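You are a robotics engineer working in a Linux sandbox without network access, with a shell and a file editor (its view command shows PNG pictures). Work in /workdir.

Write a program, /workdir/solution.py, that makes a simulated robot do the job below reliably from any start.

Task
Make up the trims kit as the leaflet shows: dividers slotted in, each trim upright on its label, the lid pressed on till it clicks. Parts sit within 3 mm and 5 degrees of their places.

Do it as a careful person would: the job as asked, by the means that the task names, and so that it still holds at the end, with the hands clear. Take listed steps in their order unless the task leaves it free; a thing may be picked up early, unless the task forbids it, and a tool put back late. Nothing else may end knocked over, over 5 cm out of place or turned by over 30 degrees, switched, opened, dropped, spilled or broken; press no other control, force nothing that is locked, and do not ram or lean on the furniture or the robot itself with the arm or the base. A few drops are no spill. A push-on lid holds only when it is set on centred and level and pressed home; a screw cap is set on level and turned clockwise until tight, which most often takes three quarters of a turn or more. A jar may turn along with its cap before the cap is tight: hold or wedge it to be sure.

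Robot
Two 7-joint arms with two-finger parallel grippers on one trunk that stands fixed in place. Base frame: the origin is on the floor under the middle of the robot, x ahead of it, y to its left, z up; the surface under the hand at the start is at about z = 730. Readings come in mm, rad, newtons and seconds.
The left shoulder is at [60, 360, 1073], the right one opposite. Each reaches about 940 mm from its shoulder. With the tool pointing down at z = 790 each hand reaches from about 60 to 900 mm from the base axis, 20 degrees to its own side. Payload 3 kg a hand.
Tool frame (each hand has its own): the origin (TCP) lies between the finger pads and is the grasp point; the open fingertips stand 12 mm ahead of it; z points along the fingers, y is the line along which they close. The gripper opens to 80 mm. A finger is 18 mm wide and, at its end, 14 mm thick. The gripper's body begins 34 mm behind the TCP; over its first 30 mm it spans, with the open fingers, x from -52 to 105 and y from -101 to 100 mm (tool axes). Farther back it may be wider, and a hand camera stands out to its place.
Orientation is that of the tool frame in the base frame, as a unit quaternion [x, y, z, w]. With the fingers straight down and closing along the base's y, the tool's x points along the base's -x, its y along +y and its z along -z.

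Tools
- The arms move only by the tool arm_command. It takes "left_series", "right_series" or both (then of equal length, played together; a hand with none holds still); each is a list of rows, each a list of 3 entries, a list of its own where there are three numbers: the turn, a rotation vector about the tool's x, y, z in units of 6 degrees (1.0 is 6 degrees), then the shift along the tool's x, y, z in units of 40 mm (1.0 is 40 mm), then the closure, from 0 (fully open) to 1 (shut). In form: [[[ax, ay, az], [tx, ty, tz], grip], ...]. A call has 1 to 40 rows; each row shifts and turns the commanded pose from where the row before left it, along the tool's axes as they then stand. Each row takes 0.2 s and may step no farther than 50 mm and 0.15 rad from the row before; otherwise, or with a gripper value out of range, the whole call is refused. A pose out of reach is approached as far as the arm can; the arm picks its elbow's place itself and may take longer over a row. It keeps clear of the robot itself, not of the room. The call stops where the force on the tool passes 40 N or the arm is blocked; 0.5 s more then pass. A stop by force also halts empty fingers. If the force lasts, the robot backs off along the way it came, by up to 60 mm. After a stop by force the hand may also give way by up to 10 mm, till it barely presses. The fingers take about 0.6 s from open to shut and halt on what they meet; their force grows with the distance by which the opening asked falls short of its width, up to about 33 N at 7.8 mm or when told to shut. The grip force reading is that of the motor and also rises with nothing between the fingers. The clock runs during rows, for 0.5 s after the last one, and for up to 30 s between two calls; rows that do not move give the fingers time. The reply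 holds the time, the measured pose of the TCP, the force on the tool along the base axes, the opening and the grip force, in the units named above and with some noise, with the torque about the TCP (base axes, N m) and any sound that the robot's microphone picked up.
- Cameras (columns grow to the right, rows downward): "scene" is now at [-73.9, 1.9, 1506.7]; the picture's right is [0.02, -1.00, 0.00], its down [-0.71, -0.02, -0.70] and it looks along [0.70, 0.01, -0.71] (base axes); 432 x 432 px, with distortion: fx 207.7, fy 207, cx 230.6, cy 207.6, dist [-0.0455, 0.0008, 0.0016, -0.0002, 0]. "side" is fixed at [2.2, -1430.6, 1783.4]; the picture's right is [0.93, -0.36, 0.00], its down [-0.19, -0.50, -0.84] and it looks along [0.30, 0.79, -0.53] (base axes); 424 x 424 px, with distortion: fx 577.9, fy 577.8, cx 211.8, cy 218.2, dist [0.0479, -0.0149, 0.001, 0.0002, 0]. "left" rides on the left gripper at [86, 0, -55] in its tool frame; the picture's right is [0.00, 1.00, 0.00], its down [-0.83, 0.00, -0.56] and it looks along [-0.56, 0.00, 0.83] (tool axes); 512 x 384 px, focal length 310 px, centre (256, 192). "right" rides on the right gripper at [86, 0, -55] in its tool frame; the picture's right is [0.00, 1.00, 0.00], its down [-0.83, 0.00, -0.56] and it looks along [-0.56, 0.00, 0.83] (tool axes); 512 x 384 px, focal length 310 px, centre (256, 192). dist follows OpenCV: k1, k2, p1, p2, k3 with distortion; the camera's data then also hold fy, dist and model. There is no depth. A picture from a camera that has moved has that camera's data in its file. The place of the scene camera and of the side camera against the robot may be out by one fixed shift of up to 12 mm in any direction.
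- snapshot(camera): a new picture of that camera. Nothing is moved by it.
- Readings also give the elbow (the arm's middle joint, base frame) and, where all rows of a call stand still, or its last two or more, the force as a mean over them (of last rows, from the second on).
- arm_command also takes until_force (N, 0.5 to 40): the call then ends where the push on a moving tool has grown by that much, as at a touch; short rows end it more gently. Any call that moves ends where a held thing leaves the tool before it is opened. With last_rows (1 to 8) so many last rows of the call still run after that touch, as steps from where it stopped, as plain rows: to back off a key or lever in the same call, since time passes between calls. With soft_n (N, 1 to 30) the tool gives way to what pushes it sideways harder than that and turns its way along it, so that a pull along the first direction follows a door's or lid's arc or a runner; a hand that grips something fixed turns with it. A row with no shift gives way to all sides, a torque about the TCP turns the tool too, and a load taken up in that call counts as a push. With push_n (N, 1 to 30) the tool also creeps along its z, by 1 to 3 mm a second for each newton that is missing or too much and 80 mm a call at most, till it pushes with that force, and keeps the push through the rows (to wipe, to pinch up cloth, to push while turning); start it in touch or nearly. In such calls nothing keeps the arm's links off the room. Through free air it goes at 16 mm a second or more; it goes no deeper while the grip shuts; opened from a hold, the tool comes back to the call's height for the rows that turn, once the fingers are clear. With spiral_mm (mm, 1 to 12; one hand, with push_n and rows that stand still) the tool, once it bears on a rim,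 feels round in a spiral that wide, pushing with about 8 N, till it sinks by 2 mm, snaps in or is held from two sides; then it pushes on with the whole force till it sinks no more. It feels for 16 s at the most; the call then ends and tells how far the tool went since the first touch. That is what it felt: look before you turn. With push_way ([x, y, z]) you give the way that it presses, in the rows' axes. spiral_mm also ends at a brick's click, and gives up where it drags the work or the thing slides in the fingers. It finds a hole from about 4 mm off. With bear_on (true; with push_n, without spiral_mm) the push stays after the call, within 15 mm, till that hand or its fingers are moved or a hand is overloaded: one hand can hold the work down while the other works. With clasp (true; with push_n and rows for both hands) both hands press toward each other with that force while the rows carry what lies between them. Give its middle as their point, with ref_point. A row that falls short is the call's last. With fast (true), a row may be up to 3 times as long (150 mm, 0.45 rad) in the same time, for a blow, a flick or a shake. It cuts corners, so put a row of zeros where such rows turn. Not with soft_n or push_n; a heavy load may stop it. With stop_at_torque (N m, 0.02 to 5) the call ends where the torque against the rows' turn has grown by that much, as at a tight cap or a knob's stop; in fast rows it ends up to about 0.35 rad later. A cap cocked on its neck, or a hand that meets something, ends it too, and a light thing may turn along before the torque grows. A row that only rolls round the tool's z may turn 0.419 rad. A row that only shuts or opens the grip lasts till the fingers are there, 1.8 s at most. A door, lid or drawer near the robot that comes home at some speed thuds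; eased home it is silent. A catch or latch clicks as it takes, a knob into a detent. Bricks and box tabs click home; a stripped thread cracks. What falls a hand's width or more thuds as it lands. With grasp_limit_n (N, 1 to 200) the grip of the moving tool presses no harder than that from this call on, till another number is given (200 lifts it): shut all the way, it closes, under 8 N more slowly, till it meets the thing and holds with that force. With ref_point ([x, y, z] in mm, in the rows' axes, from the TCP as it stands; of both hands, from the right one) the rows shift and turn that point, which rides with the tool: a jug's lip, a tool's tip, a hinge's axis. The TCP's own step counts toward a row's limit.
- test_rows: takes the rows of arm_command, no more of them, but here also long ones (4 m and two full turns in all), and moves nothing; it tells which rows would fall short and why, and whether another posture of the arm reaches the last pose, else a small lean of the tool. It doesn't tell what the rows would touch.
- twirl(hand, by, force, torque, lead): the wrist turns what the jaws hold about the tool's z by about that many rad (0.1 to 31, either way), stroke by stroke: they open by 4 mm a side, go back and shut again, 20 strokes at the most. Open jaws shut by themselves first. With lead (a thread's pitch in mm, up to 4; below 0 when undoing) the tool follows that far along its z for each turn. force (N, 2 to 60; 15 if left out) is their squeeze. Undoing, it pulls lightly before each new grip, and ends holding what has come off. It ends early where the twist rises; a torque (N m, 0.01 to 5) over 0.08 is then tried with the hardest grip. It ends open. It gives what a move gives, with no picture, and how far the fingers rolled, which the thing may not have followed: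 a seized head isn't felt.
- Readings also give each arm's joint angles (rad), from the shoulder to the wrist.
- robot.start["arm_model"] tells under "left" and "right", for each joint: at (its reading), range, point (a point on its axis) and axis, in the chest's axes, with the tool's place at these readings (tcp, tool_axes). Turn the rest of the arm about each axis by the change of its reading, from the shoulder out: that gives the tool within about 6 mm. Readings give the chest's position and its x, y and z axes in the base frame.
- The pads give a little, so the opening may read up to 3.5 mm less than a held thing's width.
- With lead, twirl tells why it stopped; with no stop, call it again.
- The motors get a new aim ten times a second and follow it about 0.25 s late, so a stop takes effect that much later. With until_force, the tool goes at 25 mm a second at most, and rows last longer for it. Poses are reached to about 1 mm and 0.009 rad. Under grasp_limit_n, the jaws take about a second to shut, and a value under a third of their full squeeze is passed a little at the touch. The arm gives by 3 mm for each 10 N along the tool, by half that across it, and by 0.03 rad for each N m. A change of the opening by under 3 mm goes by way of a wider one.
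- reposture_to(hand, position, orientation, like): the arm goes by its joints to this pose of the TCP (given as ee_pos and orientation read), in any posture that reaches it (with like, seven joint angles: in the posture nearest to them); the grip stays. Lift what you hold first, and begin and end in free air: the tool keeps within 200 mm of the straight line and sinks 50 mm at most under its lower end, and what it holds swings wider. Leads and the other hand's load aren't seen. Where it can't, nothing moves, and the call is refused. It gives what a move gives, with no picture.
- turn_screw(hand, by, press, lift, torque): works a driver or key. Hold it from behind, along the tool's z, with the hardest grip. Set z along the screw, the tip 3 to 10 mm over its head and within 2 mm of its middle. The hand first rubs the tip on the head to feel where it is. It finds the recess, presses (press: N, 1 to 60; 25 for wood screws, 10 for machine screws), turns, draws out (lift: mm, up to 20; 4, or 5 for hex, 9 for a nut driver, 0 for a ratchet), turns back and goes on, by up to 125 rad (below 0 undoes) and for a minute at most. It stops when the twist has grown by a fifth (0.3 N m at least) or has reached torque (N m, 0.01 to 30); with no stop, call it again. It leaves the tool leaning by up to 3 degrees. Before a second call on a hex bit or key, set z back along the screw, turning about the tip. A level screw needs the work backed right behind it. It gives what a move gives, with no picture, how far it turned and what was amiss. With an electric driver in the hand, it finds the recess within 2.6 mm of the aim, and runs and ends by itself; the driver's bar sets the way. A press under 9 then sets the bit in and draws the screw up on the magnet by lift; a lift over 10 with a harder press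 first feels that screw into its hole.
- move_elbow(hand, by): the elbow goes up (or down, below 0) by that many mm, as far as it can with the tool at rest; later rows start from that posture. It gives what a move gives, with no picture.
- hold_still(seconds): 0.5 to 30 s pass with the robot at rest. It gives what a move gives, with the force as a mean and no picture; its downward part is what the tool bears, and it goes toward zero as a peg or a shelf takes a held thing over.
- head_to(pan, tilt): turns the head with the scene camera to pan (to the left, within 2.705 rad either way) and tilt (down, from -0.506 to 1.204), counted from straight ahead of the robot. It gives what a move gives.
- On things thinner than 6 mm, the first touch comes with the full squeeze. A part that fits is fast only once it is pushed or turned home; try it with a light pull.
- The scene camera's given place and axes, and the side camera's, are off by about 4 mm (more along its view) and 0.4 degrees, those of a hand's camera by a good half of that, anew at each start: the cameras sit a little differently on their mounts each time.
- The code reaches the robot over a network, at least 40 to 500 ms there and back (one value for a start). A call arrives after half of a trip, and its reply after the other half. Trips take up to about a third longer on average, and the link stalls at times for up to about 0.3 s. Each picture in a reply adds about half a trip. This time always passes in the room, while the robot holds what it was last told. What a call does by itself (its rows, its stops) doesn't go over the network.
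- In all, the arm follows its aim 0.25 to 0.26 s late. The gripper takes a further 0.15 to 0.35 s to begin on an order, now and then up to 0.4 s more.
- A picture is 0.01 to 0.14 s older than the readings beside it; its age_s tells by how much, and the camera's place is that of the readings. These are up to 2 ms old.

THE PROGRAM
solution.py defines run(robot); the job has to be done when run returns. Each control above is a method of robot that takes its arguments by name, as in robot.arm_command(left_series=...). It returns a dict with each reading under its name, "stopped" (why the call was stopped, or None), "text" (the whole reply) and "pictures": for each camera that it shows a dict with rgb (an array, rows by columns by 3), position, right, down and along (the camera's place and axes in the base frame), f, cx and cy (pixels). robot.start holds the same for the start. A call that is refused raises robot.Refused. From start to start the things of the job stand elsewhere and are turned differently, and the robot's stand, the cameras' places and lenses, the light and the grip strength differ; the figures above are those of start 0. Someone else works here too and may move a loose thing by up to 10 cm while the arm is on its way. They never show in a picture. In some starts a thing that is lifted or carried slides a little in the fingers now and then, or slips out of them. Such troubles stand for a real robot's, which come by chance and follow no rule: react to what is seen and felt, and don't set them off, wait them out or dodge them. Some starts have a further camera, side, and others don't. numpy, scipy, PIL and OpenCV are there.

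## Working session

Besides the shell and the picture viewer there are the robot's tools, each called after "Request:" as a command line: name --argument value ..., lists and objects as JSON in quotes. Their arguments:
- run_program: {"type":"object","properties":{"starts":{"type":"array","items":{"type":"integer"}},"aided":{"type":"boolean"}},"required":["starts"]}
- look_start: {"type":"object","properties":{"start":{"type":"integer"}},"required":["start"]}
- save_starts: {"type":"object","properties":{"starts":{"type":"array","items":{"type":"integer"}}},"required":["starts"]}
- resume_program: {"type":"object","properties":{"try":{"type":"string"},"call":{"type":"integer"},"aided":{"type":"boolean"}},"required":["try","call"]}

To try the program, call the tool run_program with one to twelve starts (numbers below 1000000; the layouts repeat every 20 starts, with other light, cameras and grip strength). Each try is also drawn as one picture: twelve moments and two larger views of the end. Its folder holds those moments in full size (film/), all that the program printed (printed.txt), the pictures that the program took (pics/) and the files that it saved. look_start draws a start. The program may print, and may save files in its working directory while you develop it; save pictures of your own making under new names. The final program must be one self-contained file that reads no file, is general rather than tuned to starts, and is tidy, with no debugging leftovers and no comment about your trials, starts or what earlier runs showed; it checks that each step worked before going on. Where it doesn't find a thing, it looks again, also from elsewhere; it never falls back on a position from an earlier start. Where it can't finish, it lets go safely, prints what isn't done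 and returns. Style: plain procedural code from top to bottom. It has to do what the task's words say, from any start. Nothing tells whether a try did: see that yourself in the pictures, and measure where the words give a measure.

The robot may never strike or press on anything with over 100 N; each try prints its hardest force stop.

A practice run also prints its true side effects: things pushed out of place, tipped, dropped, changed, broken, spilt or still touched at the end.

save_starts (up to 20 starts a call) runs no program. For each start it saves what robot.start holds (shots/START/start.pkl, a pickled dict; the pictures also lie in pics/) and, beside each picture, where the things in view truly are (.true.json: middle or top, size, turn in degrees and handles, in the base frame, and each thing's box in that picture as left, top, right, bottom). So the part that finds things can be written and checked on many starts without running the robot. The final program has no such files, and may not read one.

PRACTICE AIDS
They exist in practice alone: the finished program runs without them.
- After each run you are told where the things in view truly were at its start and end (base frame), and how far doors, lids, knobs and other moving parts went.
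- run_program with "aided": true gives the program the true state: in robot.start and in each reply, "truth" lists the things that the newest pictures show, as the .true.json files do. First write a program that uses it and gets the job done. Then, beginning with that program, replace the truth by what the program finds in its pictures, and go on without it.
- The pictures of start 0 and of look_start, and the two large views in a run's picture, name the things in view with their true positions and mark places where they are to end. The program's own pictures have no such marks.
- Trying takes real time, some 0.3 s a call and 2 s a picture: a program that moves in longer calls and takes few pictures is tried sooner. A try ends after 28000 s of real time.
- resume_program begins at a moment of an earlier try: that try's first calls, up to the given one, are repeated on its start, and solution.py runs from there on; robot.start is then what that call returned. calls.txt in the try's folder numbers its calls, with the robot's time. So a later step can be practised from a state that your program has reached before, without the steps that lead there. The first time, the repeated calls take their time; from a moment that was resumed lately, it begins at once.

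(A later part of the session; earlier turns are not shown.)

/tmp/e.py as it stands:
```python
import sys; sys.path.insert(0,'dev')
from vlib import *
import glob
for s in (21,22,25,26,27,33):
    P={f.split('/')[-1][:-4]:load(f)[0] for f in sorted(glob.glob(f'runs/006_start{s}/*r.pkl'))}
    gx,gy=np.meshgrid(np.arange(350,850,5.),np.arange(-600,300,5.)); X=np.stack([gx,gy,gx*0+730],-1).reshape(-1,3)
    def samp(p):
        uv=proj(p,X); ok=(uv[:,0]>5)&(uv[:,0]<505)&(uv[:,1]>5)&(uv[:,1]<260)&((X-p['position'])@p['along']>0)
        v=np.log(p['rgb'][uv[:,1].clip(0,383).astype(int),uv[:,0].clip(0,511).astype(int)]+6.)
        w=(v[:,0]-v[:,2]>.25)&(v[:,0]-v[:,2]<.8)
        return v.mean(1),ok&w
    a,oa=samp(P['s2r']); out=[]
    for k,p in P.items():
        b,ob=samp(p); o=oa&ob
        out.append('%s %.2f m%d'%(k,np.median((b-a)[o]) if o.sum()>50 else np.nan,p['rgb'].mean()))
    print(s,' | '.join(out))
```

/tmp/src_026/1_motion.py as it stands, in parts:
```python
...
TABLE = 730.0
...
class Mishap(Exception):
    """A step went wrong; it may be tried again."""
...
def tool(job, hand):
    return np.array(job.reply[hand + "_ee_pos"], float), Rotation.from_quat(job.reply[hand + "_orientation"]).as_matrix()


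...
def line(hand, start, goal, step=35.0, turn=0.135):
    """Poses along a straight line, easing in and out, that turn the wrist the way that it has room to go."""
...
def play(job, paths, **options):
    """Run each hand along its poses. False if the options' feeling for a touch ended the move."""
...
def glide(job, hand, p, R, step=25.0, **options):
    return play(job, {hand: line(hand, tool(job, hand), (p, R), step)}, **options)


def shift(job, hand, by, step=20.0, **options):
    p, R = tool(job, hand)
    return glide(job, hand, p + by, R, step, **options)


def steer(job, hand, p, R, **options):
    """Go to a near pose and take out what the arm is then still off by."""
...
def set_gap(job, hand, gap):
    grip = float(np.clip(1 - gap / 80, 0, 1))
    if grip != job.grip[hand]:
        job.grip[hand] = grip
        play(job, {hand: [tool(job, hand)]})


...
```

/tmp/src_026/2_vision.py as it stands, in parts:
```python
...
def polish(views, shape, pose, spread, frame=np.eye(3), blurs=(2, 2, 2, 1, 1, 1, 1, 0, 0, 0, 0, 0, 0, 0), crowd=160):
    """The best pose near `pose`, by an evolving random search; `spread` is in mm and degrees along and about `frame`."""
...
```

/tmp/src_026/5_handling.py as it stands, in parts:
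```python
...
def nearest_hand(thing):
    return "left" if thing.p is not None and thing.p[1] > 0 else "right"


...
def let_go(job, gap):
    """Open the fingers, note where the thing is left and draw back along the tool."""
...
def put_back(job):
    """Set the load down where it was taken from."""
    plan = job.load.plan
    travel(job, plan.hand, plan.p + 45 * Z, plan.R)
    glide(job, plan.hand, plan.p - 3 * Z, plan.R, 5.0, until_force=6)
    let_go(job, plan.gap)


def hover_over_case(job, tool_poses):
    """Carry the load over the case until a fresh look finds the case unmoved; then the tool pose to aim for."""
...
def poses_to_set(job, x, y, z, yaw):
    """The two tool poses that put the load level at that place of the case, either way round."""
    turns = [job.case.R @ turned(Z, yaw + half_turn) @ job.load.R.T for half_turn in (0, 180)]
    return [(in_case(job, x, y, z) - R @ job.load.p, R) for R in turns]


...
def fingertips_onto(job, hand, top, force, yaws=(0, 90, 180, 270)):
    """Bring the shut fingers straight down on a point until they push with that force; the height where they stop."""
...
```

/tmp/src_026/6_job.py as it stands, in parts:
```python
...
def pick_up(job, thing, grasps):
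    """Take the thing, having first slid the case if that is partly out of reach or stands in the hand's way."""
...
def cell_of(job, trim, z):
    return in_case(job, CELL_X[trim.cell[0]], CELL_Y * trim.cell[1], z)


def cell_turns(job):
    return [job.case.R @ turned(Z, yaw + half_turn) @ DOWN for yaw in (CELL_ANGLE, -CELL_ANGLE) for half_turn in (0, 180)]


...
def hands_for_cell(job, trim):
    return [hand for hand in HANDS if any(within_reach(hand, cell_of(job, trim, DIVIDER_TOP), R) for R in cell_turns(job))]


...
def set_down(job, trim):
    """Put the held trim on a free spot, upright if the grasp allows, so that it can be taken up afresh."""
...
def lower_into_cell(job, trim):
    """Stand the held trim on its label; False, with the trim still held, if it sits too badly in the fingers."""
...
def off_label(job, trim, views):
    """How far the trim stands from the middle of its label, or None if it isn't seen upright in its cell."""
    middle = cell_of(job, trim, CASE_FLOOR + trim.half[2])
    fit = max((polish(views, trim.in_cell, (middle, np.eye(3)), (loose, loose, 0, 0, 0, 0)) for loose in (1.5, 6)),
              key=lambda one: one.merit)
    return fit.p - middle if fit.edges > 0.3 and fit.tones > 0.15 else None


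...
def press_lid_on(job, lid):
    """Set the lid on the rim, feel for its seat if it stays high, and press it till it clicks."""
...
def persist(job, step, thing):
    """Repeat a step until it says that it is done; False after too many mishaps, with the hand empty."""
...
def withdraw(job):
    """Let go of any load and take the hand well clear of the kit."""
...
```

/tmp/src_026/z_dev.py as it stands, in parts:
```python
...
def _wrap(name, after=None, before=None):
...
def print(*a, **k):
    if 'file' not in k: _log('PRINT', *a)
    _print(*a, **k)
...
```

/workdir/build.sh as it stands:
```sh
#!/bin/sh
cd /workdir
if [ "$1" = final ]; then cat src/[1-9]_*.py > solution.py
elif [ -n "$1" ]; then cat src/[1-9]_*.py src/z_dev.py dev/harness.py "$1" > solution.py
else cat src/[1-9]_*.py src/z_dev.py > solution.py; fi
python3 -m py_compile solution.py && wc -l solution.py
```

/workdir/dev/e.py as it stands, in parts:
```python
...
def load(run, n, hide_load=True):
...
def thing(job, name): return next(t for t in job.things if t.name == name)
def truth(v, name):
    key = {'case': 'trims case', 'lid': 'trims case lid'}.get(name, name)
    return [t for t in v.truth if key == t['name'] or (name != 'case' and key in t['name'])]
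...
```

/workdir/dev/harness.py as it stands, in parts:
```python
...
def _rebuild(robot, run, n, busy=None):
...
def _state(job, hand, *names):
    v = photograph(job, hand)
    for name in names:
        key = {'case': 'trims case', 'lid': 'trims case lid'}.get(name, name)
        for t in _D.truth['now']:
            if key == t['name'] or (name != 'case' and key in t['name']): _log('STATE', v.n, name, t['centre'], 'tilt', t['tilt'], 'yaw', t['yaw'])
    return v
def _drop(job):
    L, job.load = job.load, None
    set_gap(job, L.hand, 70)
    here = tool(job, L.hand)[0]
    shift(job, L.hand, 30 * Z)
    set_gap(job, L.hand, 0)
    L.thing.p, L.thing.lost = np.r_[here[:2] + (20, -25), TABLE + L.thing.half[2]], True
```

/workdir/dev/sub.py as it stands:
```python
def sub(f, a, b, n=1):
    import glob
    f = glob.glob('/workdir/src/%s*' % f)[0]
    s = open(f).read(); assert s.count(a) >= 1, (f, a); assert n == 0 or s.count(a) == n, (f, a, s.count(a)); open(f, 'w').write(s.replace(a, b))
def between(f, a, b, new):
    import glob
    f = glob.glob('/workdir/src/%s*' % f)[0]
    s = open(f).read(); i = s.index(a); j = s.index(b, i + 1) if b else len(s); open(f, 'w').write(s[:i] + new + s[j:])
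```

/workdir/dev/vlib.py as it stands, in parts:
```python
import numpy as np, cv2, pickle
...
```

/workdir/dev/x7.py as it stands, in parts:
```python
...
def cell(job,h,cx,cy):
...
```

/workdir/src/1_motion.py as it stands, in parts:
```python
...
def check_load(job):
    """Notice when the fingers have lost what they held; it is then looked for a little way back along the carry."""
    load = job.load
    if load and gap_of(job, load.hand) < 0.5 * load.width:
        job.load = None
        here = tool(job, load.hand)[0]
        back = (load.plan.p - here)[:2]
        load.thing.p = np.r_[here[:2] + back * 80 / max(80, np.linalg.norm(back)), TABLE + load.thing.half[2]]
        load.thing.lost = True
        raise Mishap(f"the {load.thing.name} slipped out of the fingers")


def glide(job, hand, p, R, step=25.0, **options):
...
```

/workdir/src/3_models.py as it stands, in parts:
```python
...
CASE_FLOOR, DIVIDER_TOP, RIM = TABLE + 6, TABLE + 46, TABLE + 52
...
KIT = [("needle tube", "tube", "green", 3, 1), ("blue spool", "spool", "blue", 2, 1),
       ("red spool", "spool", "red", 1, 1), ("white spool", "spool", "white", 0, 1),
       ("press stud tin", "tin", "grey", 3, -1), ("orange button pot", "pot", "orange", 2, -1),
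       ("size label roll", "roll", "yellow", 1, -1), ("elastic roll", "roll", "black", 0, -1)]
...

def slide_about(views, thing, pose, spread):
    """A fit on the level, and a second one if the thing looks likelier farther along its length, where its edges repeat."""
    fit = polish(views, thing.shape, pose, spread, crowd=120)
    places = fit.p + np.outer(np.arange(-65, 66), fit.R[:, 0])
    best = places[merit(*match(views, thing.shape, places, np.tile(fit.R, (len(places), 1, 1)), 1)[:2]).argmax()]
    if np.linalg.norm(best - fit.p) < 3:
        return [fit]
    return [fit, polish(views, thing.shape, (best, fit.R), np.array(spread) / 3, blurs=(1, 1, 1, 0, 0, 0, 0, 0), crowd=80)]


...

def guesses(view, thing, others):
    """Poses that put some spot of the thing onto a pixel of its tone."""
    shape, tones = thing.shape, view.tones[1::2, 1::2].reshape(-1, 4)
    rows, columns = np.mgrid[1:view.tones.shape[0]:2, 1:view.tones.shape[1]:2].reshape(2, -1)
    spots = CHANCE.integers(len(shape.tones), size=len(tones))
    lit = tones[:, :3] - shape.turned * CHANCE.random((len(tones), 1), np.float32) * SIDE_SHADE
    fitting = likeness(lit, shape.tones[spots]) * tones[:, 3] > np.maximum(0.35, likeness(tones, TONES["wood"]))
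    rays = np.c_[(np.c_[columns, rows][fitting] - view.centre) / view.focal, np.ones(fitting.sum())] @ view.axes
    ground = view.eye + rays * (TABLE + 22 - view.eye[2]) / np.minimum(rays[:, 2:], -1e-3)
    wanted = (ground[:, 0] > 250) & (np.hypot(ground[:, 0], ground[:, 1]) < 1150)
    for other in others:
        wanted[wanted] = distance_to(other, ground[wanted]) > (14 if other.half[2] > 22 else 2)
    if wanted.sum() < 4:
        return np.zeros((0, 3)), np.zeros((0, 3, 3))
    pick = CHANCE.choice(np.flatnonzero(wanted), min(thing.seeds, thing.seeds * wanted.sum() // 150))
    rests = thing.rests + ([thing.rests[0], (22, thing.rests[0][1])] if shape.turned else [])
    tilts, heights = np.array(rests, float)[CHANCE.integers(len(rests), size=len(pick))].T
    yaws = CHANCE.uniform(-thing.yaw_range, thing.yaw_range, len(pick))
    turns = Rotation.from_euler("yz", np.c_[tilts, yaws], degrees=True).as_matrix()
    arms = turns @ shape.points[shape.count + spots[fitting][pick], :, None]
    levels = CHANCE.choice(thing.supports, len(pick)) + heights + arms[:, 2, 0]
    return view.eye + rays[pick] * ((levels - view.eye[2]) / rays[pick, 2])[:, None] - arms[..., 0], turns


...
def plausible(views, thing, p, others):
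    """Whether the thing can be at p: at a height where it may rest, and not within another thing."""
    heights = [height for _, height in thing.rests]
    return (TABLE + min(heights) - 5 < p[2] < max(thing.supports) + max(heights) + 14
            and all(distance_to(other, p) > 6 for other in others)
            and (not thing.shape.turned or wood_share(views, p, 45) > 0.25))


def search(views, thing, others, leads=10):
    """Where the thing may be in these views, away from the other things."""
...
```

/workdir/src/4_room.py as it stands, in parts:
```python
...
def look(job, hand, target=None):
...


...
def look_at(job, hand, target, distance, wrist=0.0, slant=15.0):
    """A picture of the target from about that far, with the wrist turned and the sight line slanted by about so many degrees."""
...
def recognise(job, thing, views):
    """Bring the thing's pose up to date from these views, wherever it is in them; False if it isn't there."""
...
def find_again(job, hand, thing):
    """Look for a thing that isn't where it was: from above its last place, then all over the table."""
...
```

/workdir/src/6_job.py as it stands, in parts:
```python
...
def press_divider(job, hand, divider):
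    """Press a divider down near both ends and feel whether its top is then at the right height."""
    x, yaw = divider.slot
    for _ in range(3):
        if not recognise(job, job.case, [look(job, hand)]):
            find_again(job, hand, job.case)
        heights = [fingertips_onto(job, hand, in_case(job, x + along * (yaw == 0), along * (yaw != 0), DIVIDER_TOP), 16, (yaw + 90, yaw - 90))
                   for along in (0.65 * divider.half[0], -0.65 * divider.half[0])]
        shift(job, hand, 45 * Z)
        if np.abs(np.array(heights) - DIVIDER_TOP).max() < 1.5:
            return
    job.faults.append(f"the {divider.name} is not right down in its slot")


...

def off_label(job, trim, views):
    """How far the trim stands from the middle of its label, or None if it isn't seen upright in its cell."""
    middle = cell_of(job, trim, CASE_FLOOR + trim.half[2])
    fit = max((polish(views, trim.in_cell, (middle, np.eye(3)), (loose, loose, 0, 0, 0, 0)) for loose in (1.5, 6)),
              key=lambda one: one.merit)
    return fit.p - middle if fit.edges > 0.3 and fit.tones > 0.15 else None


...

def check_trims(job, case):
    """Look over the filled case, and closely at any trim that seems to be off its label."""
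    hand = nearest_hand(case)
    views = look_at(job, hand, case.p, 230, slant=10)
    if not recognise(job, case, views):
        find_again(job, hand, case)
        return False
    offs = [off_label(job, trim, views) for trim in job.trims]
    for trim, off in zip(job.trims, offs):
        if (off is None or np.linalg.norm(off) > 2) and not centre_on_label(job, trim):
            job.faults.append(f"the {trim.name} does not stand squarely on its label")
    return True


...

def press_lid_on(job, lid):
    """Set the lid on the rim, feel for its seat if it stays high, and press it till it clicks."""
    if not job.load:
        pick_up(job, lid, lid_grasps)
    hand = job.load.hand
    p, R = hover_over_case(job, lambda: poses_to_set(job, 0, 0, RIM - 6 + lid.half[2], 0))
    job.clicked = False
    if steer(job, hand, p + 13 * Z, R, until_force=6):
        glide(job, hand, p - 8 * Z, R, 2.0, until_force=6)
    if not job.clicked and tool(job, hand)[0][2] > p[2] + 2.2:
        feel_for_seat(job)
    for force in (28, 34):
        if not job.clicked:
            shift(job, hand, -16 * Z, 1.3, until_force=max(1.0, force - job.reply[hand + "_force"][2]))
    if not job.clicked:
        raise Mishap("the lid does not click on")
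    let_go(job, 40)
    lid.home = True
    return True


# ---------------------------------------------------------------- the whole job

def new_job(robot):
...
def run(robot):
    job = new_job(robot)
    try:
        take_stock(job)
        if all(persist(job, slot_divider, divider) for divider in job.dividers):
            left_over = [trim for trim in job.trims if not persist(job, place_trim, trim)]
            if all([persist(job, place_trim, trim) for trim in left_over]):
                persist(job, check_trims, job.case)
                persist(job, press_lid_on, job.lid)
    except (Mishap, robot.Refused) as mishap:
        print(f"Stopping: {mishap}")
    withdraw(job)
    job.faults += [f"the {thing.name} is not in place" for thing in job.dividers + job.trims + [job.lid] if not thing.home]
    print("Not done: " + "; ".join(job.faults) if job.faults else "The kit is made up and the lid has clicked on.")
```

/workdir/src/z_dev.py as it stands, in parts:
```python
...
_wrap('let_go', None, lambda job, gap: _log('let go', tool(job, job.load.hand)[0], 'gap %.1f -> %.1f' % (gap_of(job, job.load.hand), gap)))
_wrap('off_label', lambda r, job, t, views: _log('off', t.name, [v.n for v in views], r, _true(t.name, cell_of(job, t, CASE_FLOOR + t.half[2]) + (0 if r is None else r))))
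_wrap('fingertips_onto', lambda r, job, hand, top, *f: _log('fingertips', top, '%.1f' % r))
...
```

```bash
cd /workdir && grep -h "slipped out" runs/*/printed.txt | sort | uniq -c; for d in runs/0{11,12,14,22,26}_*; do n=$(grep -c "slipped out" $d/printed.txt); s=$(grep -E "inhand.*TRUE" $d/log.txt | python3 -c "
import sys,re
o=[]
for l in sys.stdin:
    v=[float(x) for x in re.search(r'TRUE \[([^\]]*)\]',l).group(1).split()]
    if v[2]>2.5: o.append(l.split()[0])
print(len(o))"); echo -n "$(basename $d):$n/$s  "; done; echo; python3 dev/slips.py 2>&1 | tail -30
```

```text
      1 Stopping: the short divider slipped out of the fingers
      4 the blue spool slipped out of the fingers; trying again
      2 the elastic roll slipped out of the fingers; trying again
      4 the lid slipped out of the fingers; trying again
      1 the needle tube slipped out of the fingers; trying again
      3 the orange button pot slipped out of the fingers; trying again
      2 the press stud tin slipped out of the fingers; trying again
      1 the red spool slipped out of the fingers; trying again
      1 the short divider slipped out of the fingers; trying again
      1 the white spool slipped out of the fingers; trying again
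011_start0:0/1  011_start1:0/0  011_start10:1/3  011_start11:0/0  011_start12:0/0  011_start2:0/0  011_start3:0/0  011_start5:0/0  011_start6:0/0  011_start7:0/0  011_start8:0/0  011_start9:0/0  012_start0:2/1  012_start1:0/0  012_start2:0/0  012_start5:0/0  012_start6:0/0  012_start7:2/1  012_start8:0/0  012_start9:1/0  014_start10:0/3  014_start11:0/0  014_start12:2/2  014_start13:2/7  014_start14:2/6  014_start15:0/0  014_start3:0/0  014_start4:0/0  022_start16:0/0  022_start17:2/1  022_start18:0/0  022_start19:0/1  022_start30:0/0  022_start32:1/2  022_start34:0/0  022_start53:1/1  026_start40:0/2  026_start41:1/4  026_start42:1/1  026_start43:0/1  026_start44:0/1  026_start45:2/1  026_start46:0/0  026_start47:0/0  
```

```bash
cd /workdir && grep -l "divider slipped" runs/*/printed.txt; for f in $(grep -l "divider slipped" runs/*/printed.txt); do d=$(dirname $f); echo == $d; cat $f | head; [ -f $d/log.txt ] && grep -B14 -A25 "divider slipped" $d/log.txt | cut -c1-190; done; cat dev/slips.py
```

```text
runs/011_start10/printed.txt
runs/022_start32/printed.txt
== runs/011_start10
stopped in row 6 (right hand): the force on the tool passed its limit at 47 N (the readings are from after the stop); the commanded pose is now the measured one; trying again
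no hand can get at the short divider; trying again
the short divider slipped out of the fingers; trying again
stopped in row 1 (left hand): the held thing left the tool; the commanded pose is now the measured one; trying again
no hand can get at the short divider; trying again
Not done: the short divider is not in place; the short divider is not in place; the needle tube is not in place; the blue spool is not in place; the red spool is not in place; the white spool is not in place; the press stud tin is not in place; the orange button pot is not in place; the size label roll is not in place; the elastic roll is not in place; the lid is not in place
  279  SLOT_DIVIDER short divider cpu 110 wall 986
  279   FIND_AGAIN left short divider cpu 110 wall 986
  290    see short divider [27] True [424.3 -87.  758. ] tilt 0 yaw 179.5 ['e0.59 t0.55 s0.55', 'e0.55 t0.42 s0.55'] ERR [-166.7  158.     0. ] tilt 0 yaw -90.0
  290   plan 4 ('left', array([410.3, -86.9, 773. ]), 'lean 0 gap 17 cost 1', '')
  301   see short divider [28] True [425.1 -87.9 758. ] tilt 0 yaw 179.7 ['e0.87 t0.54 s0.56'] ERR [-165.9  157.1    0. ] tilt 0 yaw -90.0
  301   plan 4 ('left', array([411.1, -87.9, 773. ]), 'lean 0 gap 17 cost 1', '')
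  318   held short divider 2.2 [-13.7   0.   15.2] pitch 0.1
  324   inhand 29 [-13.7   0.   15.2] pitch 0.1 SEEN [7.5 0.2 7. ] -6.2 m0.61/0.32 TAKEN gap 2.2 TRUE [-212.6  199.    55.1] tilt 0
  324   see case [29] True [487.  -88.5 756. ] tilt 0 yaw 179.6 ['e0.43 t0.27 s0.35', 'e0.29 t0.30 s0.27 x'] ERR [-0.  -0.5  0. ] tilt 0 yaw 0.0
  331   inhand 30 [-6.2  0.2 22.3] pitch -6.1 SEEN [12.2 -0.3  5.4] -2.0 m0.91/0.74 TAKEN gap 2.2 TRUE [-161.7   45.1   39. ] tilt 0
  331   see case [30] True [487.1 -88.5 756. ] tilt 0 yaw 179.6 ['e0.69 t0.23 s0.52'] ERR [ 0.1 -0.5  0. ] tilt 0 yaw 0.0
  336   inhand 31 [ 5.9 -0.1 27.7] pitch -8.1 SEEN [7.2 0.3 7.4] -1.4 m0.78/0.53 TAKEN gap 2.2 TRUE [-161.    43.5   33.6] tilt 0
  336   see case [31] True [487.6 -88.4 756. ] tilt 0 yaw 179.5 ['e0.79 t0.30 s0.49'] ERR [ 0.6 -0.4  0. ] tilt 0 yaw 0.0
  343   stop left [548.5, -109.9, 825.9] [0.1, 0.6, -0.1] gap 2.7
  349  PRINT the short divider slipped out of the fingers; trying again
  349  SLOT_DIVIDER short divider cpu 114 wall 1098
  349   FIND_AGAIN right short divider cpu 114 wall 1098
  349    REPLY ['stopped in row 1 (left hand): the held thing left the tool; the commanded pose is now the measured one']
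  349    stop left [546.1, -106.4, 848.6] [-0.5, 0.0, 0.9] gap 0.0
  350  PRINT stopped in row 1 (left hand): the held thing left the tool; the commanded pose is now the measured one; trying again
  350  SLOT_DIVIDER short divider cpu 114 wall 1101
  350   FIND_AGAIN right short divider cpu 114 wall 1101
  361    see short divider [32] True [ 536.7 -150.7  758. ] tilt 0 yaw 74.0 ['e0.39 t0.65 s0.55', 'e0.40 t0.61 s0.52'] ERR [-54.3  94.3   0. ] tilt 0 yaw -90.0
  361   plan 4 None
  361  PRINT no hand can get at the short divider; trying again
  368  PRINT Not done: the short divider is not in place; the short divider is not in place; the needle tube is not in place; the blue spool is not in place; the red spool is not in place; t
== runs/022_start32
the short divider met the rim; trying again
the short divider met the rim; trying again
the short divider met the rim; trying again
the short divider met the rim; trying again
the short divider met the rim; trying again
the short divider met the rim; trying again
Stopping: the short divider slipped out of the fingers
The hand could not be taken clear: stopped in row 1 (right hand): the held thing left the tool; the commanded pose is now the measured one
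Not done: the short divider is not in place; the short divider is not in place; the short divider is not in place; the needle tube is not in place; the blue spool is not in place; the red spool is not in place; the white spool is not in place; the press stud tin is not in place; the orange button pot is not in place; the size label roll is not in place; the elastic roll is not in place; the lid is not in place
  194   see case [26] True [ 707.  -161.5  756. ] tilt 0 yaw 76.4 ['e0.76 t0.43 s0.53'] ERR [0.  0.5 0. ] tilt 0 yaw 76.0
  200   stop right [698.7, -221.5, 813.4] [-1.2, 0.4, 1.5] gap 2.2
  204  PRINT the short divider met the rim; trying again
  204  SLOT_DIVIDER short divider cpu 61 wall 443
  204   inhand 27 TRUE [-8.2 -0.7  3.5] tilt 1
  204   see case [27] True [ 702.3 -162.6  756. ] tilt 0 yaw 74.5 ['e0.70 t0.39 s0.52', 'e0.70 t0.39 s0.52'] ERR [ 0.3 -0.6  0. ] tilt 0 yaw 74.0
  206   stop right [691.3, -222.7, 830.7] [-0.8, -0.2, 0.2] gap 2.2
  210  PRINT the short divider met the rim; trying again
  210  SLOT_DIVIDER short divider cpu 62 wall 455
  212   inhand 28 TRUE [-4.2  0.2  3.5] tilt 2
  212   see case [28] True [ 701.9 -162.2  756. ] tilt 0 yaw 74.5 ['e0.70 t0.42 s0.52'] ERR [-0.1 -0.2  0. ] tilt 0 yaw 74.0
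  217   stop right [691.8, -222.8, 813.5] [0.1, 0.3, 0.8] gap 2.2
  221  PRINT the short divider met the rim; trying again
  221  PUT_BACK cpu 62 wall 473
  224  PRINT Stopping: the short divider slipped out of the fingers
  224  REPLY ['stopped in row 1 (right hand): the held thing left the tool; the commanded pose is now the measured one']
  224  stop right [669.0, -527.8, 817.7] [-1.1, 0.0, 0.2] gap 0.0
  225  PRINT The hand could not be taken clear: stopped in row 1 (right hand): the held thing left the tool; the commanded pose is now the measured one
  225  PRINT Not done: the short divider is not in place; the short divider is not in place; the short divider is not in place; the needle tube is not in place; the blue spool is not in plac
import sys, re, glob, pickle, numpy as np
np.set_printoptions(suppress=True, precision=0)
for d in sorted(sum((glob.glob('/workdir/runs/%s_*' % p) for p in sys.argv[1:]), [])):
    try: L = open(d + '/log.txt').read().split('\n')
    except OSError: continue
    for i, l in enumerate(L):
        m = re.search(r'PRINT the (.*) slipped', l)
        if not m: continue
        name = m.group(1)
        stop = [x for x in L[max(0, i - 4):i] if ' stop ' in x]
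        at = np.array(eval(re.search(r'(\[[^\]]*\])', stop[-1]).group(1))) if stop else None
        nxt = next((re.search(r'see %s \[(\d+)' % name, x) for x in L[i:] if re.search(r'see %s \[(\d+)' % name, x)), None)
        if not nxt: print(d[-12:], name, at, 'no look'); continue
        v = pickle.load(open(d + '/v%03d.pkl' % int(nxt.group(1)), 'rb'))
        cp, cR = v['things'][0][1:3]
        t = [t for t in v['truth'] if (name in t['name'])]
        out = lambda p: np.linalg.norm((np.abs((p - cp) @ cR)[:2] - (125, 69)).clip(0))
        print(d.split('/')[-1], name, 'hand z %.0f from case %.0f' % (at[2], out(at)) if at is not None else '', *(['-> rolled %.0f, from case %.0f, z %.0f tilt %d' % (np.linalg.norm((t[0]['centre'] - at)[:2]), out(np.array(t[0]['centre'])), t[0]['centre'][2], t[0]['tilt'])] if t and at is not None else ['unseen']))
```

```bash
cd /workdir && cat > dev/emptycell.py <<'E'
import sys,re,glob,os; sys.path.insert(0,'/workdir/dev')
from e import *
from multiprocessing import Pool
def one(a):
    run,n=a
    job,v=load(run,n); out=[]
    if not recognise(job,job.case,[v]): return out
    for t in job.trims:
        mid=cell_of(job,t,CASE_FLOOR+t.half[2])
        ray=mid-v.eye
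        slant=np.degrees(np.arccos(-ray[2]/np.linalg.norm(ray)))
        fit=max((polish([v],t.in_cell,(mid,np.eye(3)),(l,l,0,0,0,0)) for l in (1.5,6)),key=lambda f:f.merit)
        tr=[x for x in truth(v,t.name) if np.linalg.norm(x['centre']-mid)<25]
        if fit.share>0.25: out.append((run,n,t.name,bool(tr) or t.home,fit.edges,fit.tones,fit.share,slant,np.linalg.norm(fit.p-mid)))
    return out
if __name__=='__main__':
    todo=[]
    for r in sys.argv[1:]:
      for d in sorted(glob.glob('/workdir/runs/%s*'%r)):
        ns=sorted({int(m.group(1)) for l in open(d+'/log.txt') for m in [re.search(r' off .* \[(\d+)\] ',l)] if m})
        todo+=[(os.path.basename(d),n) for n in ns[::2]]
    R=sum(Pool(2).map(one,todo),[]); pickle.dump(R,open('/tmp/ec.pkl','wb'))
    for name in [k[0] for k in KIT]:
        for there in (True,False):
            A=np.array([r[4:6] for r in R if r[2]==name and r[3]==there])
            if len(A): print(name,there,len(A),'edges',np.percentile(A[:,0],[0,5,50,95,100]).round(2).tolist(),'tones',np.percentile(A[:,1],[0,5,50,95,100]).round(2).tolist())
E
python3 dev/emptycell.py 022_start1 026_start40 026_start43 026_start44 026_start45 026_start46 026_start47
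```

```text
needle tube True 41 edges [0.28, 0.39, 0.84, 0.96, 1.0] tones [0.03, 0.05, 0.43, 0.64, 0.74]
blue spool True 35 edges [0.21, 0.8, 0.96, 1.15, 1.17] tones [0.02, 0.45, 0.59, 0.77, 0.8]
blue spool False 10 edges [0.11, 0.13, 0.26, 0.31, 0.33] tones [0.3, 0.32, 0.41, 0.67, 0.69]
red spool True 34 edges [0.74, 0.77, 0.93, 1.16, 1.25] tones [0.18, 0.25, 0.5, 0.72, 0.81]
red spool False 4 edges [0.31, 0.31, 0.34, 0.42, 0.43] tones [0.01, 0.01, 0.02, 0.05, 0.05]
white spool True 21 edges [0.12, 0.69, 1.04, 1.15, 1.23] tones [0.27, 0.28, 0.46, 0.7, 0.88]
white spool False 11 edges [0.15, 0.15, 0.24, 0.31, 0.31] tones [0.15, 0.19, 0.43, 0.54, 0.55]
press stud tin True 28 edges [0.1, 0.27, 0.68, 0.84, 0.89] tones [0.0, 0.15, 0.45, 0.69, 0.74]
press stud tin False 17 edges [0.15, 0.15, 0.24, 0.29, 0.31] tones [0.17, 0.2, 0.5, 0.74, 0.74]
orange button pot True 22 edges [0.56, 0.59, 0.69, 0.85, 0.85] tones [0.21, 0.25, 0.47, 0.66, 0.78]
orange button pot False 26 edges [0.08, 0.1, 0.19, 0.36, 0.42] tones [0.04, 0.18, 0.34, 0.45, 0.49]
size label roll True 19 edges [0.47, 0.76, 0.98, 1.11, 1.14] tones [0.38, 0.46, 0.75, 0.83, 0.85]
size label roll False 26 edges [0.12, 0.14, 0.21, 0.31, 0.34] tones [0.04, 0.06, 0.35, 0.5, 0.53]
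elastic roll True 10 edges [0.63, 0.67, 0.74, 0.94, 0.97] tones [0.45, 0.5, 0.65, 0.74, 0.74]
elastic roll False 24 edges [0.09, 0.15, 0.22, 0.39, 0.51] tones [0.17, 0.34, 0.5, 0.62, 0.63]
```

```bash
cd /workdir && python3 - <<'E'
import sys; sys.path.insert(0,'dev')
from e import *
import glob
seen=set()
for d in sorted(glob.glob('runs/0[12][1246]_*')):
    fs=sorted(glob.glob(d+'/v*.pkl'))
    if len(fs)<20: continue
    try: T=pickle.load(open(fs[18],'rb'))['things']
    except Exception as ex: continue
    B=[t for t in T if t[0]=='board' and t[1] is not None]
    if len(B)<2: continue
    out=[]
    for n,p,R,h in T:
        if 'divider' in n and p is not None:
            L=121 if 'long' in n else 65
            out.append(max(min((np.abs((p+e*L*R[:,0]-b[1])@b[2])-(145,135,4))[:2].max() for b in B) for e in (1,-1)))
    print(d[5:],np.round(out),[b[1][:2].round().tolist() for b in B])
E
```

```text
011_start0 [-14.  -9. -10. -10.] [[683.0, 325.0], [684.0, -305.0]]
011_start10 [-14. -10. -10. -10.] [[683.0, 325.0], [683.0, -305.0]]
011_start3 [-14. -10. -10. -10.] [[733.0, 276.0], [733.0, -355.0]]
012_start0 [-13.  -9. -10. -10.] [[683.0, 325.0], [683.0, -305.0]]
012_start1 [-14. -10. -10. -10.] [[716.0, 255.0], [733.0, -355.0]]
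012_start2 [-14. -11.  -9. -10.] [[733.0, 125.0], [733.0, -505.0]]
012_start5 [-14.  -9.  -9. -10.] [[783.0, 125.0], [783.0, -505.0]]
012_start6 [-14. -10. -10.] [[683.0, 225.0], [683.0, -405.0]]
012_start7 [-14. -10. -10. -10.] [[683.0, 225.0], [683.0, -405.0]]
012_start8 [-14. -10. -11.] [[667.0, 172.0], [684.0, -456.0]]
012_start9 [-14. -10. -10. -10.] [[733.0, -255.0], [732.0, 375.0]]
014_start10 [-14. -10. -10. -10.] [[683.0, 325.0], [682.0, -305.0]]
014_start11 [-14.  -9. -11.  -9.] [[683.0, 126.0], [684.0, -505.0]]
014_start12 [-14. -10. -10. -10.] [[733.0, 175.0], [733.0, -455.0]]
014_start13 [-14. -10. -10. -10.] [[683.0, 325.0], [683.0, -305.0]]
014_start14 [-14. -10. -10. -10.] [[733.0, 375.0], [738.0, -296.0]]
014_start15 [-14. -10. -10. -10.] [[683.0, 275.0], [683.0, -355.0]]
014_start3 [-14. -10. -10.] [[733.0, 275.0], [733.0, -355.0]]
014_start4 [-14. -10. -10. -15.] [[683.0, 125.0], [683.0, -505.0]]
021_start4 [-14. -10. -10. -15.] [[683.0, 125.0], [683.0, -505.0]]
022_start16 [-14. -10. -10. -10.] [[683.0, 325.0], [683.0, -305.0]]
022_start17 [-14. -11. -10. -10.] [[673.0, 250.0], [683.0, -405.0]]
022_start18 [-14. -10. -10. -10.] [[733.0, -255.0], [733.0, 375.0]]
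022_start19 [-14. -10. -10. -10.] [[733.0, 176.0], [733.0, -454.0]]
022_start30 [-14. -10. -10. -10.] [[683.0, 325.0], [684.0, -304.0]]
022_start32 [-14. -10. -10.] [[733.0, 175.0], [733.0, -455.0]]
022_start34 [-14. -10. -10. -10.] [[733.0, 375.0], [738.0, -296.0]]
022_start53 [-14. -10. -10. -10.] [[683.0, 325.0], [683.0, -305.0]]
024_start32 [ 78. 111. 172.] [[733.0, 175.0], [733.0, -455.0]]
026_start40 [-14. -10. -10. -10.] [[683.0, 325.0], [683.0, -305.0]]
026_start41 [-14. -10. -11. -10.] [[715.0, 255.0], [733.0, -355.0]]
026_start42 [ 47. -10. -10. -10.] [[734.0, -505.0], [733.0, 125.0]]
026_start43 [-14. -10. -10. -10.] [[733.0, 275.0], [733.0, -355.0]]
026_start44 [-14. -10. -10. -14.] [[683.0, 125.0], [683.0, -505.0]]
026_start45 [-14. -10. -10. -10.] [[783.0, 125.0], [783.0, -505.0]]
026_start46 [-14. -11. -10. -10.] [[683.0, -405.0], [683.0, 225.0]]
026_start47 [-14.  -9. -11.] [[683.0, 225.0], [683.0, -405.0]]
```

```bash
cd /workdir && python3 - <<'E'
import sys; sys.path.insert(0,'dev')
from sub import *
sub('1_','''        load.thing.lost = True
        raise Mishap(f"the {load.thing.name} slipped''','''        load.thing.lost = True
        with suppress(Mishap):
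            set_gap(job, load.hand, load.width)
        raise Mishap(f"the {load.thing.name} slipped''')
sub('3_','''    wanted = (ground[:, 0] > 250) & (np.hypot(ground[:, 0], ground[:, 1]) < 1150)
''','''    wanted = in_work_area(ground)
''')
sub('3_','''def guesses(view, thing, others):''','''def in_work_area(p):
    return (np.abs(p[..., :2] - (660, 0)) < (380, 720)).all(axis=-1)


def guesses(view, thing, others):''')
sub('3_','''    return (TABLE + min(heights) - 5 < p[2]''','''    return (in_work_area(p) and TABLE + min(heights) - 5 < p[2]''')
sub('6_','''        if np.abs(np.array(heights) - DIVIDER_TOP).max() < 1.5:
            return
    job.faults.append(f"the {divider.name} is not right down in its slot")''','''        proud = np.abs(np.array(heights) - DIVIDER_TOP).max()
        if proud < 1.5:
            return
    if proud > 3:
        job.faults.append(f"the {divider.name} is not right down in its slot")''')
sub('6_','''persist(job, slot_divider, divider) for divider''','''persist(job, slot_divider, divider) and not job.faults for divider''')
between('6_','def off_label','def check_trims','''def off_label(job, trim, views, clearly=0.4):
    """How far the trim stands from the middle of its label, or None if it isn't seen upright in its cell."""
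    middle = cell_of(job, trim, CASE_FLOOR + trim.half[2])
    fit = max((polish(views, trim.in_cell, (middle, np.eye(3)), (loose, loose, 0, 0, 0, 0)) for loose in (1.5, 6, 9)),
              key=lambda one: one.merit)
    return fit.p - middle if fit.edges > clearly and fit.tones > 0.15 else None


def hand_for_cell(job, trim):
    placers = hands_for_cell(job, trim) or [nearest_hand(job.case)]
    return job.busy if job.busy in placers else placers[0]


def look_into_cell(job, trim, wrist=None):
    """Views of the trim's cell: from where the hand is, if it is just above, or with the wrist turned by that much."""
    hand = hand_for_cell(job, trim)
    if wrist is None and np.linalg.norm(tool(job, hand)[0] - cell_of(job, trim, RIM + 45)) < 30:
        views = [look(job, hand)]
    else:
        views = look_at(job, hand, cell_of(job, trim, DIVIDER_TOP), 170, wrist or 0)
    if recognise(job, job.case, views):
        return views
    find_again(job, hand, job.case)
    return []


def centre_on_label(job, trim):
    """Check the trim from above and, while it is off the middle of its label, slide it with a fingertip."""
    off = np.zeros(3)
    for wrist in (0, 0, 90, -90, 45, -45):
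        off = off_label(job, trim, look_into_cell(job, trim, wrist if off is None else None))
        if off is not None and np.linalg.norm(off) < 1.7:
            return True
        if off is not None:
            hand = hand_for_cell(job, trim)
            fingertips_onto(job, hand, cell_of(job, trim, CASE_FLOOR + 2 * trim.half[2]) + off, 2)
            p, R = tool(job, hand)
            play(job, {hand: [(p, R)] * 3 + line(hand, (p, R), (p - off, R), 0.6) + [(p - off, R)] * 2}, push_n=2.5)
            shift(job, hand, (RIM + 45 - p[2]) * Z, 8.0)
    return False


def place_trim(job, trim):
    """One move with the trim: into its cell if it can go straight there, else to a better place."""
    if trim.lost and off_label(job, trim, look_into_cell(job, trim, 0), 0.52) is not None:
        trim.lost, trim.home = False, True
    if not trim.home:
        if not job.load:
            pick_up(job, trim, trim_grasps)
        if not (job.load.plan.direct and lower_into_cell(job, trim)):
            set_down(job, trim)
            return False
    centre_on_label(job, trim)
    return True


''')
between('6_','def press_lid_on','# ---------------------------------------------------------------- the whole job','''def press_lid_on(job, lid):
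    """Set the lid on the rim and press it till it clicks; while it doesn't, lift it and try a little to one side."""
    if not job.load:
        pick_up(job, lid, lid_grasps)
    hand = job.load.hand
    for x, y in ((0, 0), (4, 0), (-4, 0), (0, 2.5), (0, -2.5), (8, 0), (-8, 0)):
        p, R = hover_over_case(job, lambda: poses_to_set(job, x, y, RIM - 6 + lid.half[2], 0))
        job.clicked = False
        if steer(job, hand, p + 13 * Z, R, until_force=6):
            glide(job, hand, p - 8 * Z, R, 2.0, until_force=6)
        for force in (28, 34):
            if not job.clicked:
                shift(job, hand, -16 * Z, 1.3, until_force=max(1.0, force - job.reply[hand + "_force"][2]))
        if job.clicked:
            let_go(job, 40)
            lid.home = True
            return True
        shift(job, hand, 15 * Z, 4.0)
    put_back(job)
    raise Mishap("the lid does not click on")


''')
sub('z_','''_wrap('off_label', lambda r, job, t, views:''','''_wrap('off_label', lambda r, job, t, views, *a:''')
E
sed -i 's/slide_about(views, thing, pose, spread):/slide_about(views, thing, pose, spread):/' src/3_models.py; ./build.sh; time python3 dev/regress.py divider,case 026_start40 026_start41 026_start43 026_start44 026_start46; time python3 dev/regress.py divider 014 022 026_start42 026_start45 026_start47
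```

```text
1549 solution.py
151 median 0.5142951643015776 p95 1.0426959426982159
75 median 0.4184092534686857 p95 2.159957441468527
014_start10 21 long divider [-0.6  5.6 -0.3]
014_start10 23 long divider [-1.2  8.   3.4]
014_start10 25 long divider [-0.  -0.8  3. ]
014_start10 27 long divider [-0.7 -1.8  2.9]
014_start3 23 short divider None
022_start32 22 short divider None
026_start47 23 short divider None
real	0m44.803s
user	1m22.524s
sys	0m4.853s

real	0m17.064s
user	0m30.336s
sys	0m2.676s
```

```bash
cd /workdir && cat > dev/x8.py <<'E'
def run(robot):
    job = _rebuild(robot, '014_start4', 19)
    job.lid.views = job.survey
    for trim in (job.trims[1], job.trims[7]):
        for _ in range(3):
            pick_up(job, trim, trim_grasps)
            if job.load.plan.direct: break
            set_down(job, trim)
        hover_over_case(job, lambda: [(cell_of(job, trim, DIVIDER_TOP), R) for R in cell_turns(job)])
        shift(job, job.load.hand, np.array([4.0, -5, 0]))
        _drop(job)
        persist(job, place_trim, trim)
        _state(job, job.busy, trim.name, 'case')
    pick_up(job, job.lid, lid_grasps)
    job.load.p = job.load.p + (6.5, 0, 0)
    persist(job, press_lid_on, job.lid)
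    withdraw(job)
E
./build.sh dev/x8.py
```

```text
1603 solution.py
```

Request:
resume_program --try "014_start4" --call 42 --aided true

```text
start 4: the program ran to its end; ended at 315 s after 113 calls; force stops 1, the hardest at 40 N; side effects: none; picture: runs/027_start4/film.png
truly, at the start (base frame, mm): trims case middle [481.0, -253.0, 756.0], turned 4.0 degrees; long divider middle [558.0, -505.0, 758.0], turned -90.0 degrees; short divider middle [591.0, -445.0, 758.0], turned -90.0 degrees; short divider middle [621.0, -565.0, 758.0], turned -90.0 degrees; short divider middle [651.0, -445.0, 758.0], turned -90.0 degrees; small white spool middle [746.0, 14.0, 757.0], turned -90.0 degrees; small red spool middle [788.0, 18.0, 757.0], turned -179.0 degrees; small blue spool middle [725.0, 188.0, 757.0], turned -105.0 degrees; needle tube middle [653.0, 46.0, 757.0], turned -11.0 degrees; elastic roll middle [493.0, -108.0, 745.0], turned 132.0 degrees; size label roll middle [464.0, 33.0, 745.0], turned -121.0 degrees; orange button pot middle [481.0, 165.0, 748.0], turned 110.0 degrees; press stud tin middle [507.0, 300.0, 744.0], turned 132.0 degrees; trims case lid middle [751.0, -505.0, 752.0], turned -90.0 degrees; small pink spool middle [578.0, 159.0, 757.0], turned -90.0 degrees; trims kit parts board middle [683.0, -505.0, 740.0], turned -90.0 degrees
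truly, at the end (base frame, mm): trims case middle [483.0, -253.0, 756.0], turned 4.0 degrees; long divider middle [558.0, -505.0, 758.0], turned -90.0 degrees; short divider middle [591.0, -445.0, 758.0], turned -90.0 degrees; short divider middle [621.0, -565.0, 758.0], turned -90.0 degrees; short divider middle [651.0, -445.0, 758.0], turned -90.0 degrees; small white spool middle [746.0, 14.0, 757.0], turned -90.0 degrees; small red spool middle [788.0, 18.0, 757.0], turned -179.0 degrees; small blue spool middle [510.0, -218.0, 755.0], turned 178.0 degrees; needle tube middle [653.0, 46.0, 757.0], turned -11.0 degrees; elastic roll middle [395.0, -293.0, 751.0], turned 87.0 degrees; size label roll middle [464.0, 33.0, 745.0], turned -121.0 degrees; orange button pot middle [481.0, 165.0, 748.0], turned 110.0 degrees; press stud tin middle [507.0, 300.0, 744.0], turned 132.0 degrees; trims case lid middle [483.0, -253.0, 789.0], turned -176.0 degrees; trims kit parts board middle [683.0, -505.0, 740.0], turned -90.0 degrees; purple button pot middle [653.0, 227.0, 756.0], turned -90.0 degrees
```

```bash
cd /workdir && cut -c1-200 runs/027_start4/log.txt
```

```text
  111  plan 2496 ('left', array([725.1, 188.4, 776.9]), 'lean 0 gap 46 cost 0', True)
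  116  see blue spool [1] True [724.9 188.  757. ] tilt 0 yaw -172.0 ['e0.79 t0.63 s0.64', 'e0.79 t0.63 s0.64'] ERR [-0.1  0.   0. ] tilt 0 yaw -105.0
  116  plan 2496 ('left', array([724.9, 188. , 776.9]), 'lean 0 gap 46 cost 0', True)
  131  held blue spool  26.7 [-0.8 -0.  20. ] pitch 0.3
  136  inhand 2 [-0.8 -0.  20. ] pitch 0.3 SEEN [ 0.   0.  -0.5] -0.3 m1.25  gap 26.7 TRUE [-0.4 -0.6  0.8] tilt 1
  136  see case [2] True [ 481.7 -253.9  756. ] tilt 0 yaw 3.9 ['e0.68 t0.54 s0.51'] ERR [ 0.7 -0.9  0. ] tilt 0 yaw 4.0
  143  PLACE_TRIM blue spool cpu 8 wall 39
  146   see case [3] True [ 480.9 -253.8  756. ] tilt 0 yaw 4.1 ['e0.87 t0.61 s0.66'] ERR [-0.1 -0.8  0. ] tilt 0 yaw 4.0
  146   off blue spool [3] [ 3.7 -5.6  0. ] ERR [-0.4 -0.6  0. ] tilt 0 yaw 178.0
  149   see case [4] True [ 480.8 -253.4  756. ] tilt 0 yaw 4.1 ['e0.86 t0.60 s0.65'] ERR [-0.2 -0.4  0. ] tilt 0 yaw 4.0
  149   off blue spool [4] [ 3.8 -5.5  0. ] ERR [-0.4  0.   0. ] tilt 0 yaw 178.0
  158   stop left [513.5, -222.7, 786.2] [0.9, 0.2, -0.1] gap 0.0
  160   fingertips [ 512.6 -223.   774. ] 773.7
  168   see case [5] True [ 481.  -253.7  756. ] tilt 0 yaw 4.0 ['e0.71 t0.52 s0.63'] ERR [ 0.  -0.7  0. ] tilt 0 yaw 4.0
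  168   off blue spool [5] [-1.1 -0.9  0. ] ERR [ 0.  -0.7  0. ] tilt 0 yaw 178.0
  168  STATE 6 blue spool [508.0, -218.0, 755.0] tilt 0 yaw 178.0
  168  STATE 6 case [481.0, -253.0, 756.0] tilt 0 yaw 4.0
  168  plan 2496 ('left', array([ 493. , -107.8,  766. ]), 'lean 0 gap 52 cost 0', True)
  176  see elastic roll [7] True [ 493.1 -108.4  745. ] tilt 0 yaw -84.8 ['e0.93 t0.57 s0.68', 'e0.97 t0.57 s0.68'] ERR [ 0.1 -0.4  0. ] tilt 0 yaw 132.0
  176  plan 2496 ('left', array([ 493.1, -108.4,  766. ]), 'lean 0 gap 52 cost 0', True)
  191  held elastic roll  32.3 [-0.5  0.  20.5] pitch 0.1
  195  inhand 8 [-0.5  0.  20.5] pitch 0.1 SEEN [ 0.7 -0.1  0. ] 0.0 m1.18  gap 32.3 TRUE [ 0.8 -0.2 -0.5] tilt 1
  195  see case [8] True [ 481.3 -253.7  756. ] tilt 0 yaw 3.9 ['e0.75 t0.48 s0.29'] ERR [ 0.3 -0.7  0. ] tilt 0 yaw 4.0
  202  PLACE_TRIM elastic roll cpu 16 wall 98
  205   see case [9] True [ 480.9 -253.3  756. ] tilt 0 yaw 4.1 ['e0.86 t0.58 s0.51'] ERR [-0.1 -0.3  0. ] tilt 0 yaw 4.0
  205   off elastic roll [9] [ 5.6 -4.2  0. ] ERR [0.5 0.3 0. ] tilt 0 yaw 87.0
  207   see case [10] True [ 481.  -253.6  756. ] tilt 0 yaw 4.0 ['e0.87 t0.58 s0.51'] ERR [ 0.  -0.6  0. ] tilt 0 yaw 4.0
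  207   off elastic roll [10] [ 5.7 -4.   0. ] ERR [0.6 0.3 0. ] tilt 0 yaw 87.0
  216   stop left [397.1, -298.5, 778.2] [-0.3, 0.7, 0.2] gap 0.2
  219   fingertips [ 397.6 -297.7  766. ] 765.7
  227   see case [11] True [ 480.6 -253.7  756. ] tilt 0 yaw 4.1 ['e0.76 t0.48 s0.33'] ERR [-0.4 -0.7  0. ] tilt 0 yaw 4.0
  227   off elastic roll [11] [ 0.8 -0.1  0. ] ERR [-0.6 -0.1  0. ] tilt 0 yaw 87.0
  227  STATE 12 elastic roll [393.0, -294.0, 751.0] tilt 0 yaw 87.0
  227  STATE 12 case [481.0, -253.0, 756.0] tilt 0 yaw 4.0
  234  plan 390 ('right', array([ 750.8, -504.3,  763.5]), 'lean 0 gap 32 cost 0', False)
  240  see lid [13] True [ 750.9 -504.4  752. ] tilt 0 yaw -89.8 ['e0.59 t0.78 s0.39', 'e0.59 t0.78 s0.39'] ERR [-0.1  0.6  0. ] tilt 0 yaw -90.0
  240  plan 390 ('right', array([ 750.9, -504.4,  763.5]), 'lean 0 gap 32 cost 0', False)
  256  held lid  15.6 [-0.1 -0.  11.3] pitch -0.1
  256  PRESS_LID_ON lid cpu 22 wall 149
  262   inhand 14 TRUE [-6.3 -0.6  0.7] tilt 0
  262   see case [14] True [ 480.9 -253.4  756. ] tilt 0 yaw 4.0 ['e0.75 t0.55 s0.41'] ERR [-0.1 -0.4  0. ] tilt 0 yaw 4.0
  266   stop right [487.4, -252.5, 803.8] [-1.2, 0.5, -1.1] gap 15.6
  269   stop right [487.7, -252.4, 803.7] [-0.1, 0.2, 1.4] gap 15.6
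  272   stop right [487.8, -252.7, 802.3] [0.6, -0.1, -1.9] gap 15.6
  280   inhand 15 TRUE [-6.1  0.3 -1.4] tilt 2
  280   see case [15] True [ 480.9 -253.4  756. ] tilt 0 yaw 4.0 ['e0.74 t0.55 s0.41'] ERR [-0.1 -0.4  0. ] tilt 0 yaw 4.0
  285   stop right [490.9, -252.8, 802.4] [0.3, 0.1, -1.5] gap 15.6
  287   stop right [491.2, -252.7, 802.3] [0.4, -1.4, 0.2] gap 15.6
  291   REPLY ['stopped in row 14 (right hand): the force on the tool passed its limit at 40 N (the readings are from after the stop); the commanded pose is now the measured one']
  291   stop right [491.8, -252.5, 801.2] [0.1, -0.1, -0.8] gap 15.9
  298   inhand 16 TRUE [-5.4  0.2 -2.7] tilt 2
  298   see case [16] True [ 480.7 -253.5  756. ] tilt 0 yaw 4.0 ['e0.79 t0.54 s0.41'] ERR [-0.3 -0.5  0. ] tilt 0 yaw 4.0
  302   stop right [484.0, -252.5, 801.6] [-0.6, -0.1, 0.0] gap 15.8
  305   REPLY ['heard: snap']
  305   stop right [483.5, -253.0, 797.9] [1.0, -0.2, -3.2] gap 15.8
  308   let go [ 483.5 -253.   797.9] gap 15.8 -> 40.0
  315  RESULT BAD [(584.6, 0, 'press stud tin'), (451.0, 0, 'orange button pot'), (429.8, 0, 'white spool')] tilt 0
```

```bash
cd /workdir && ./build.sh
```

```text
1549 solution.py
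```

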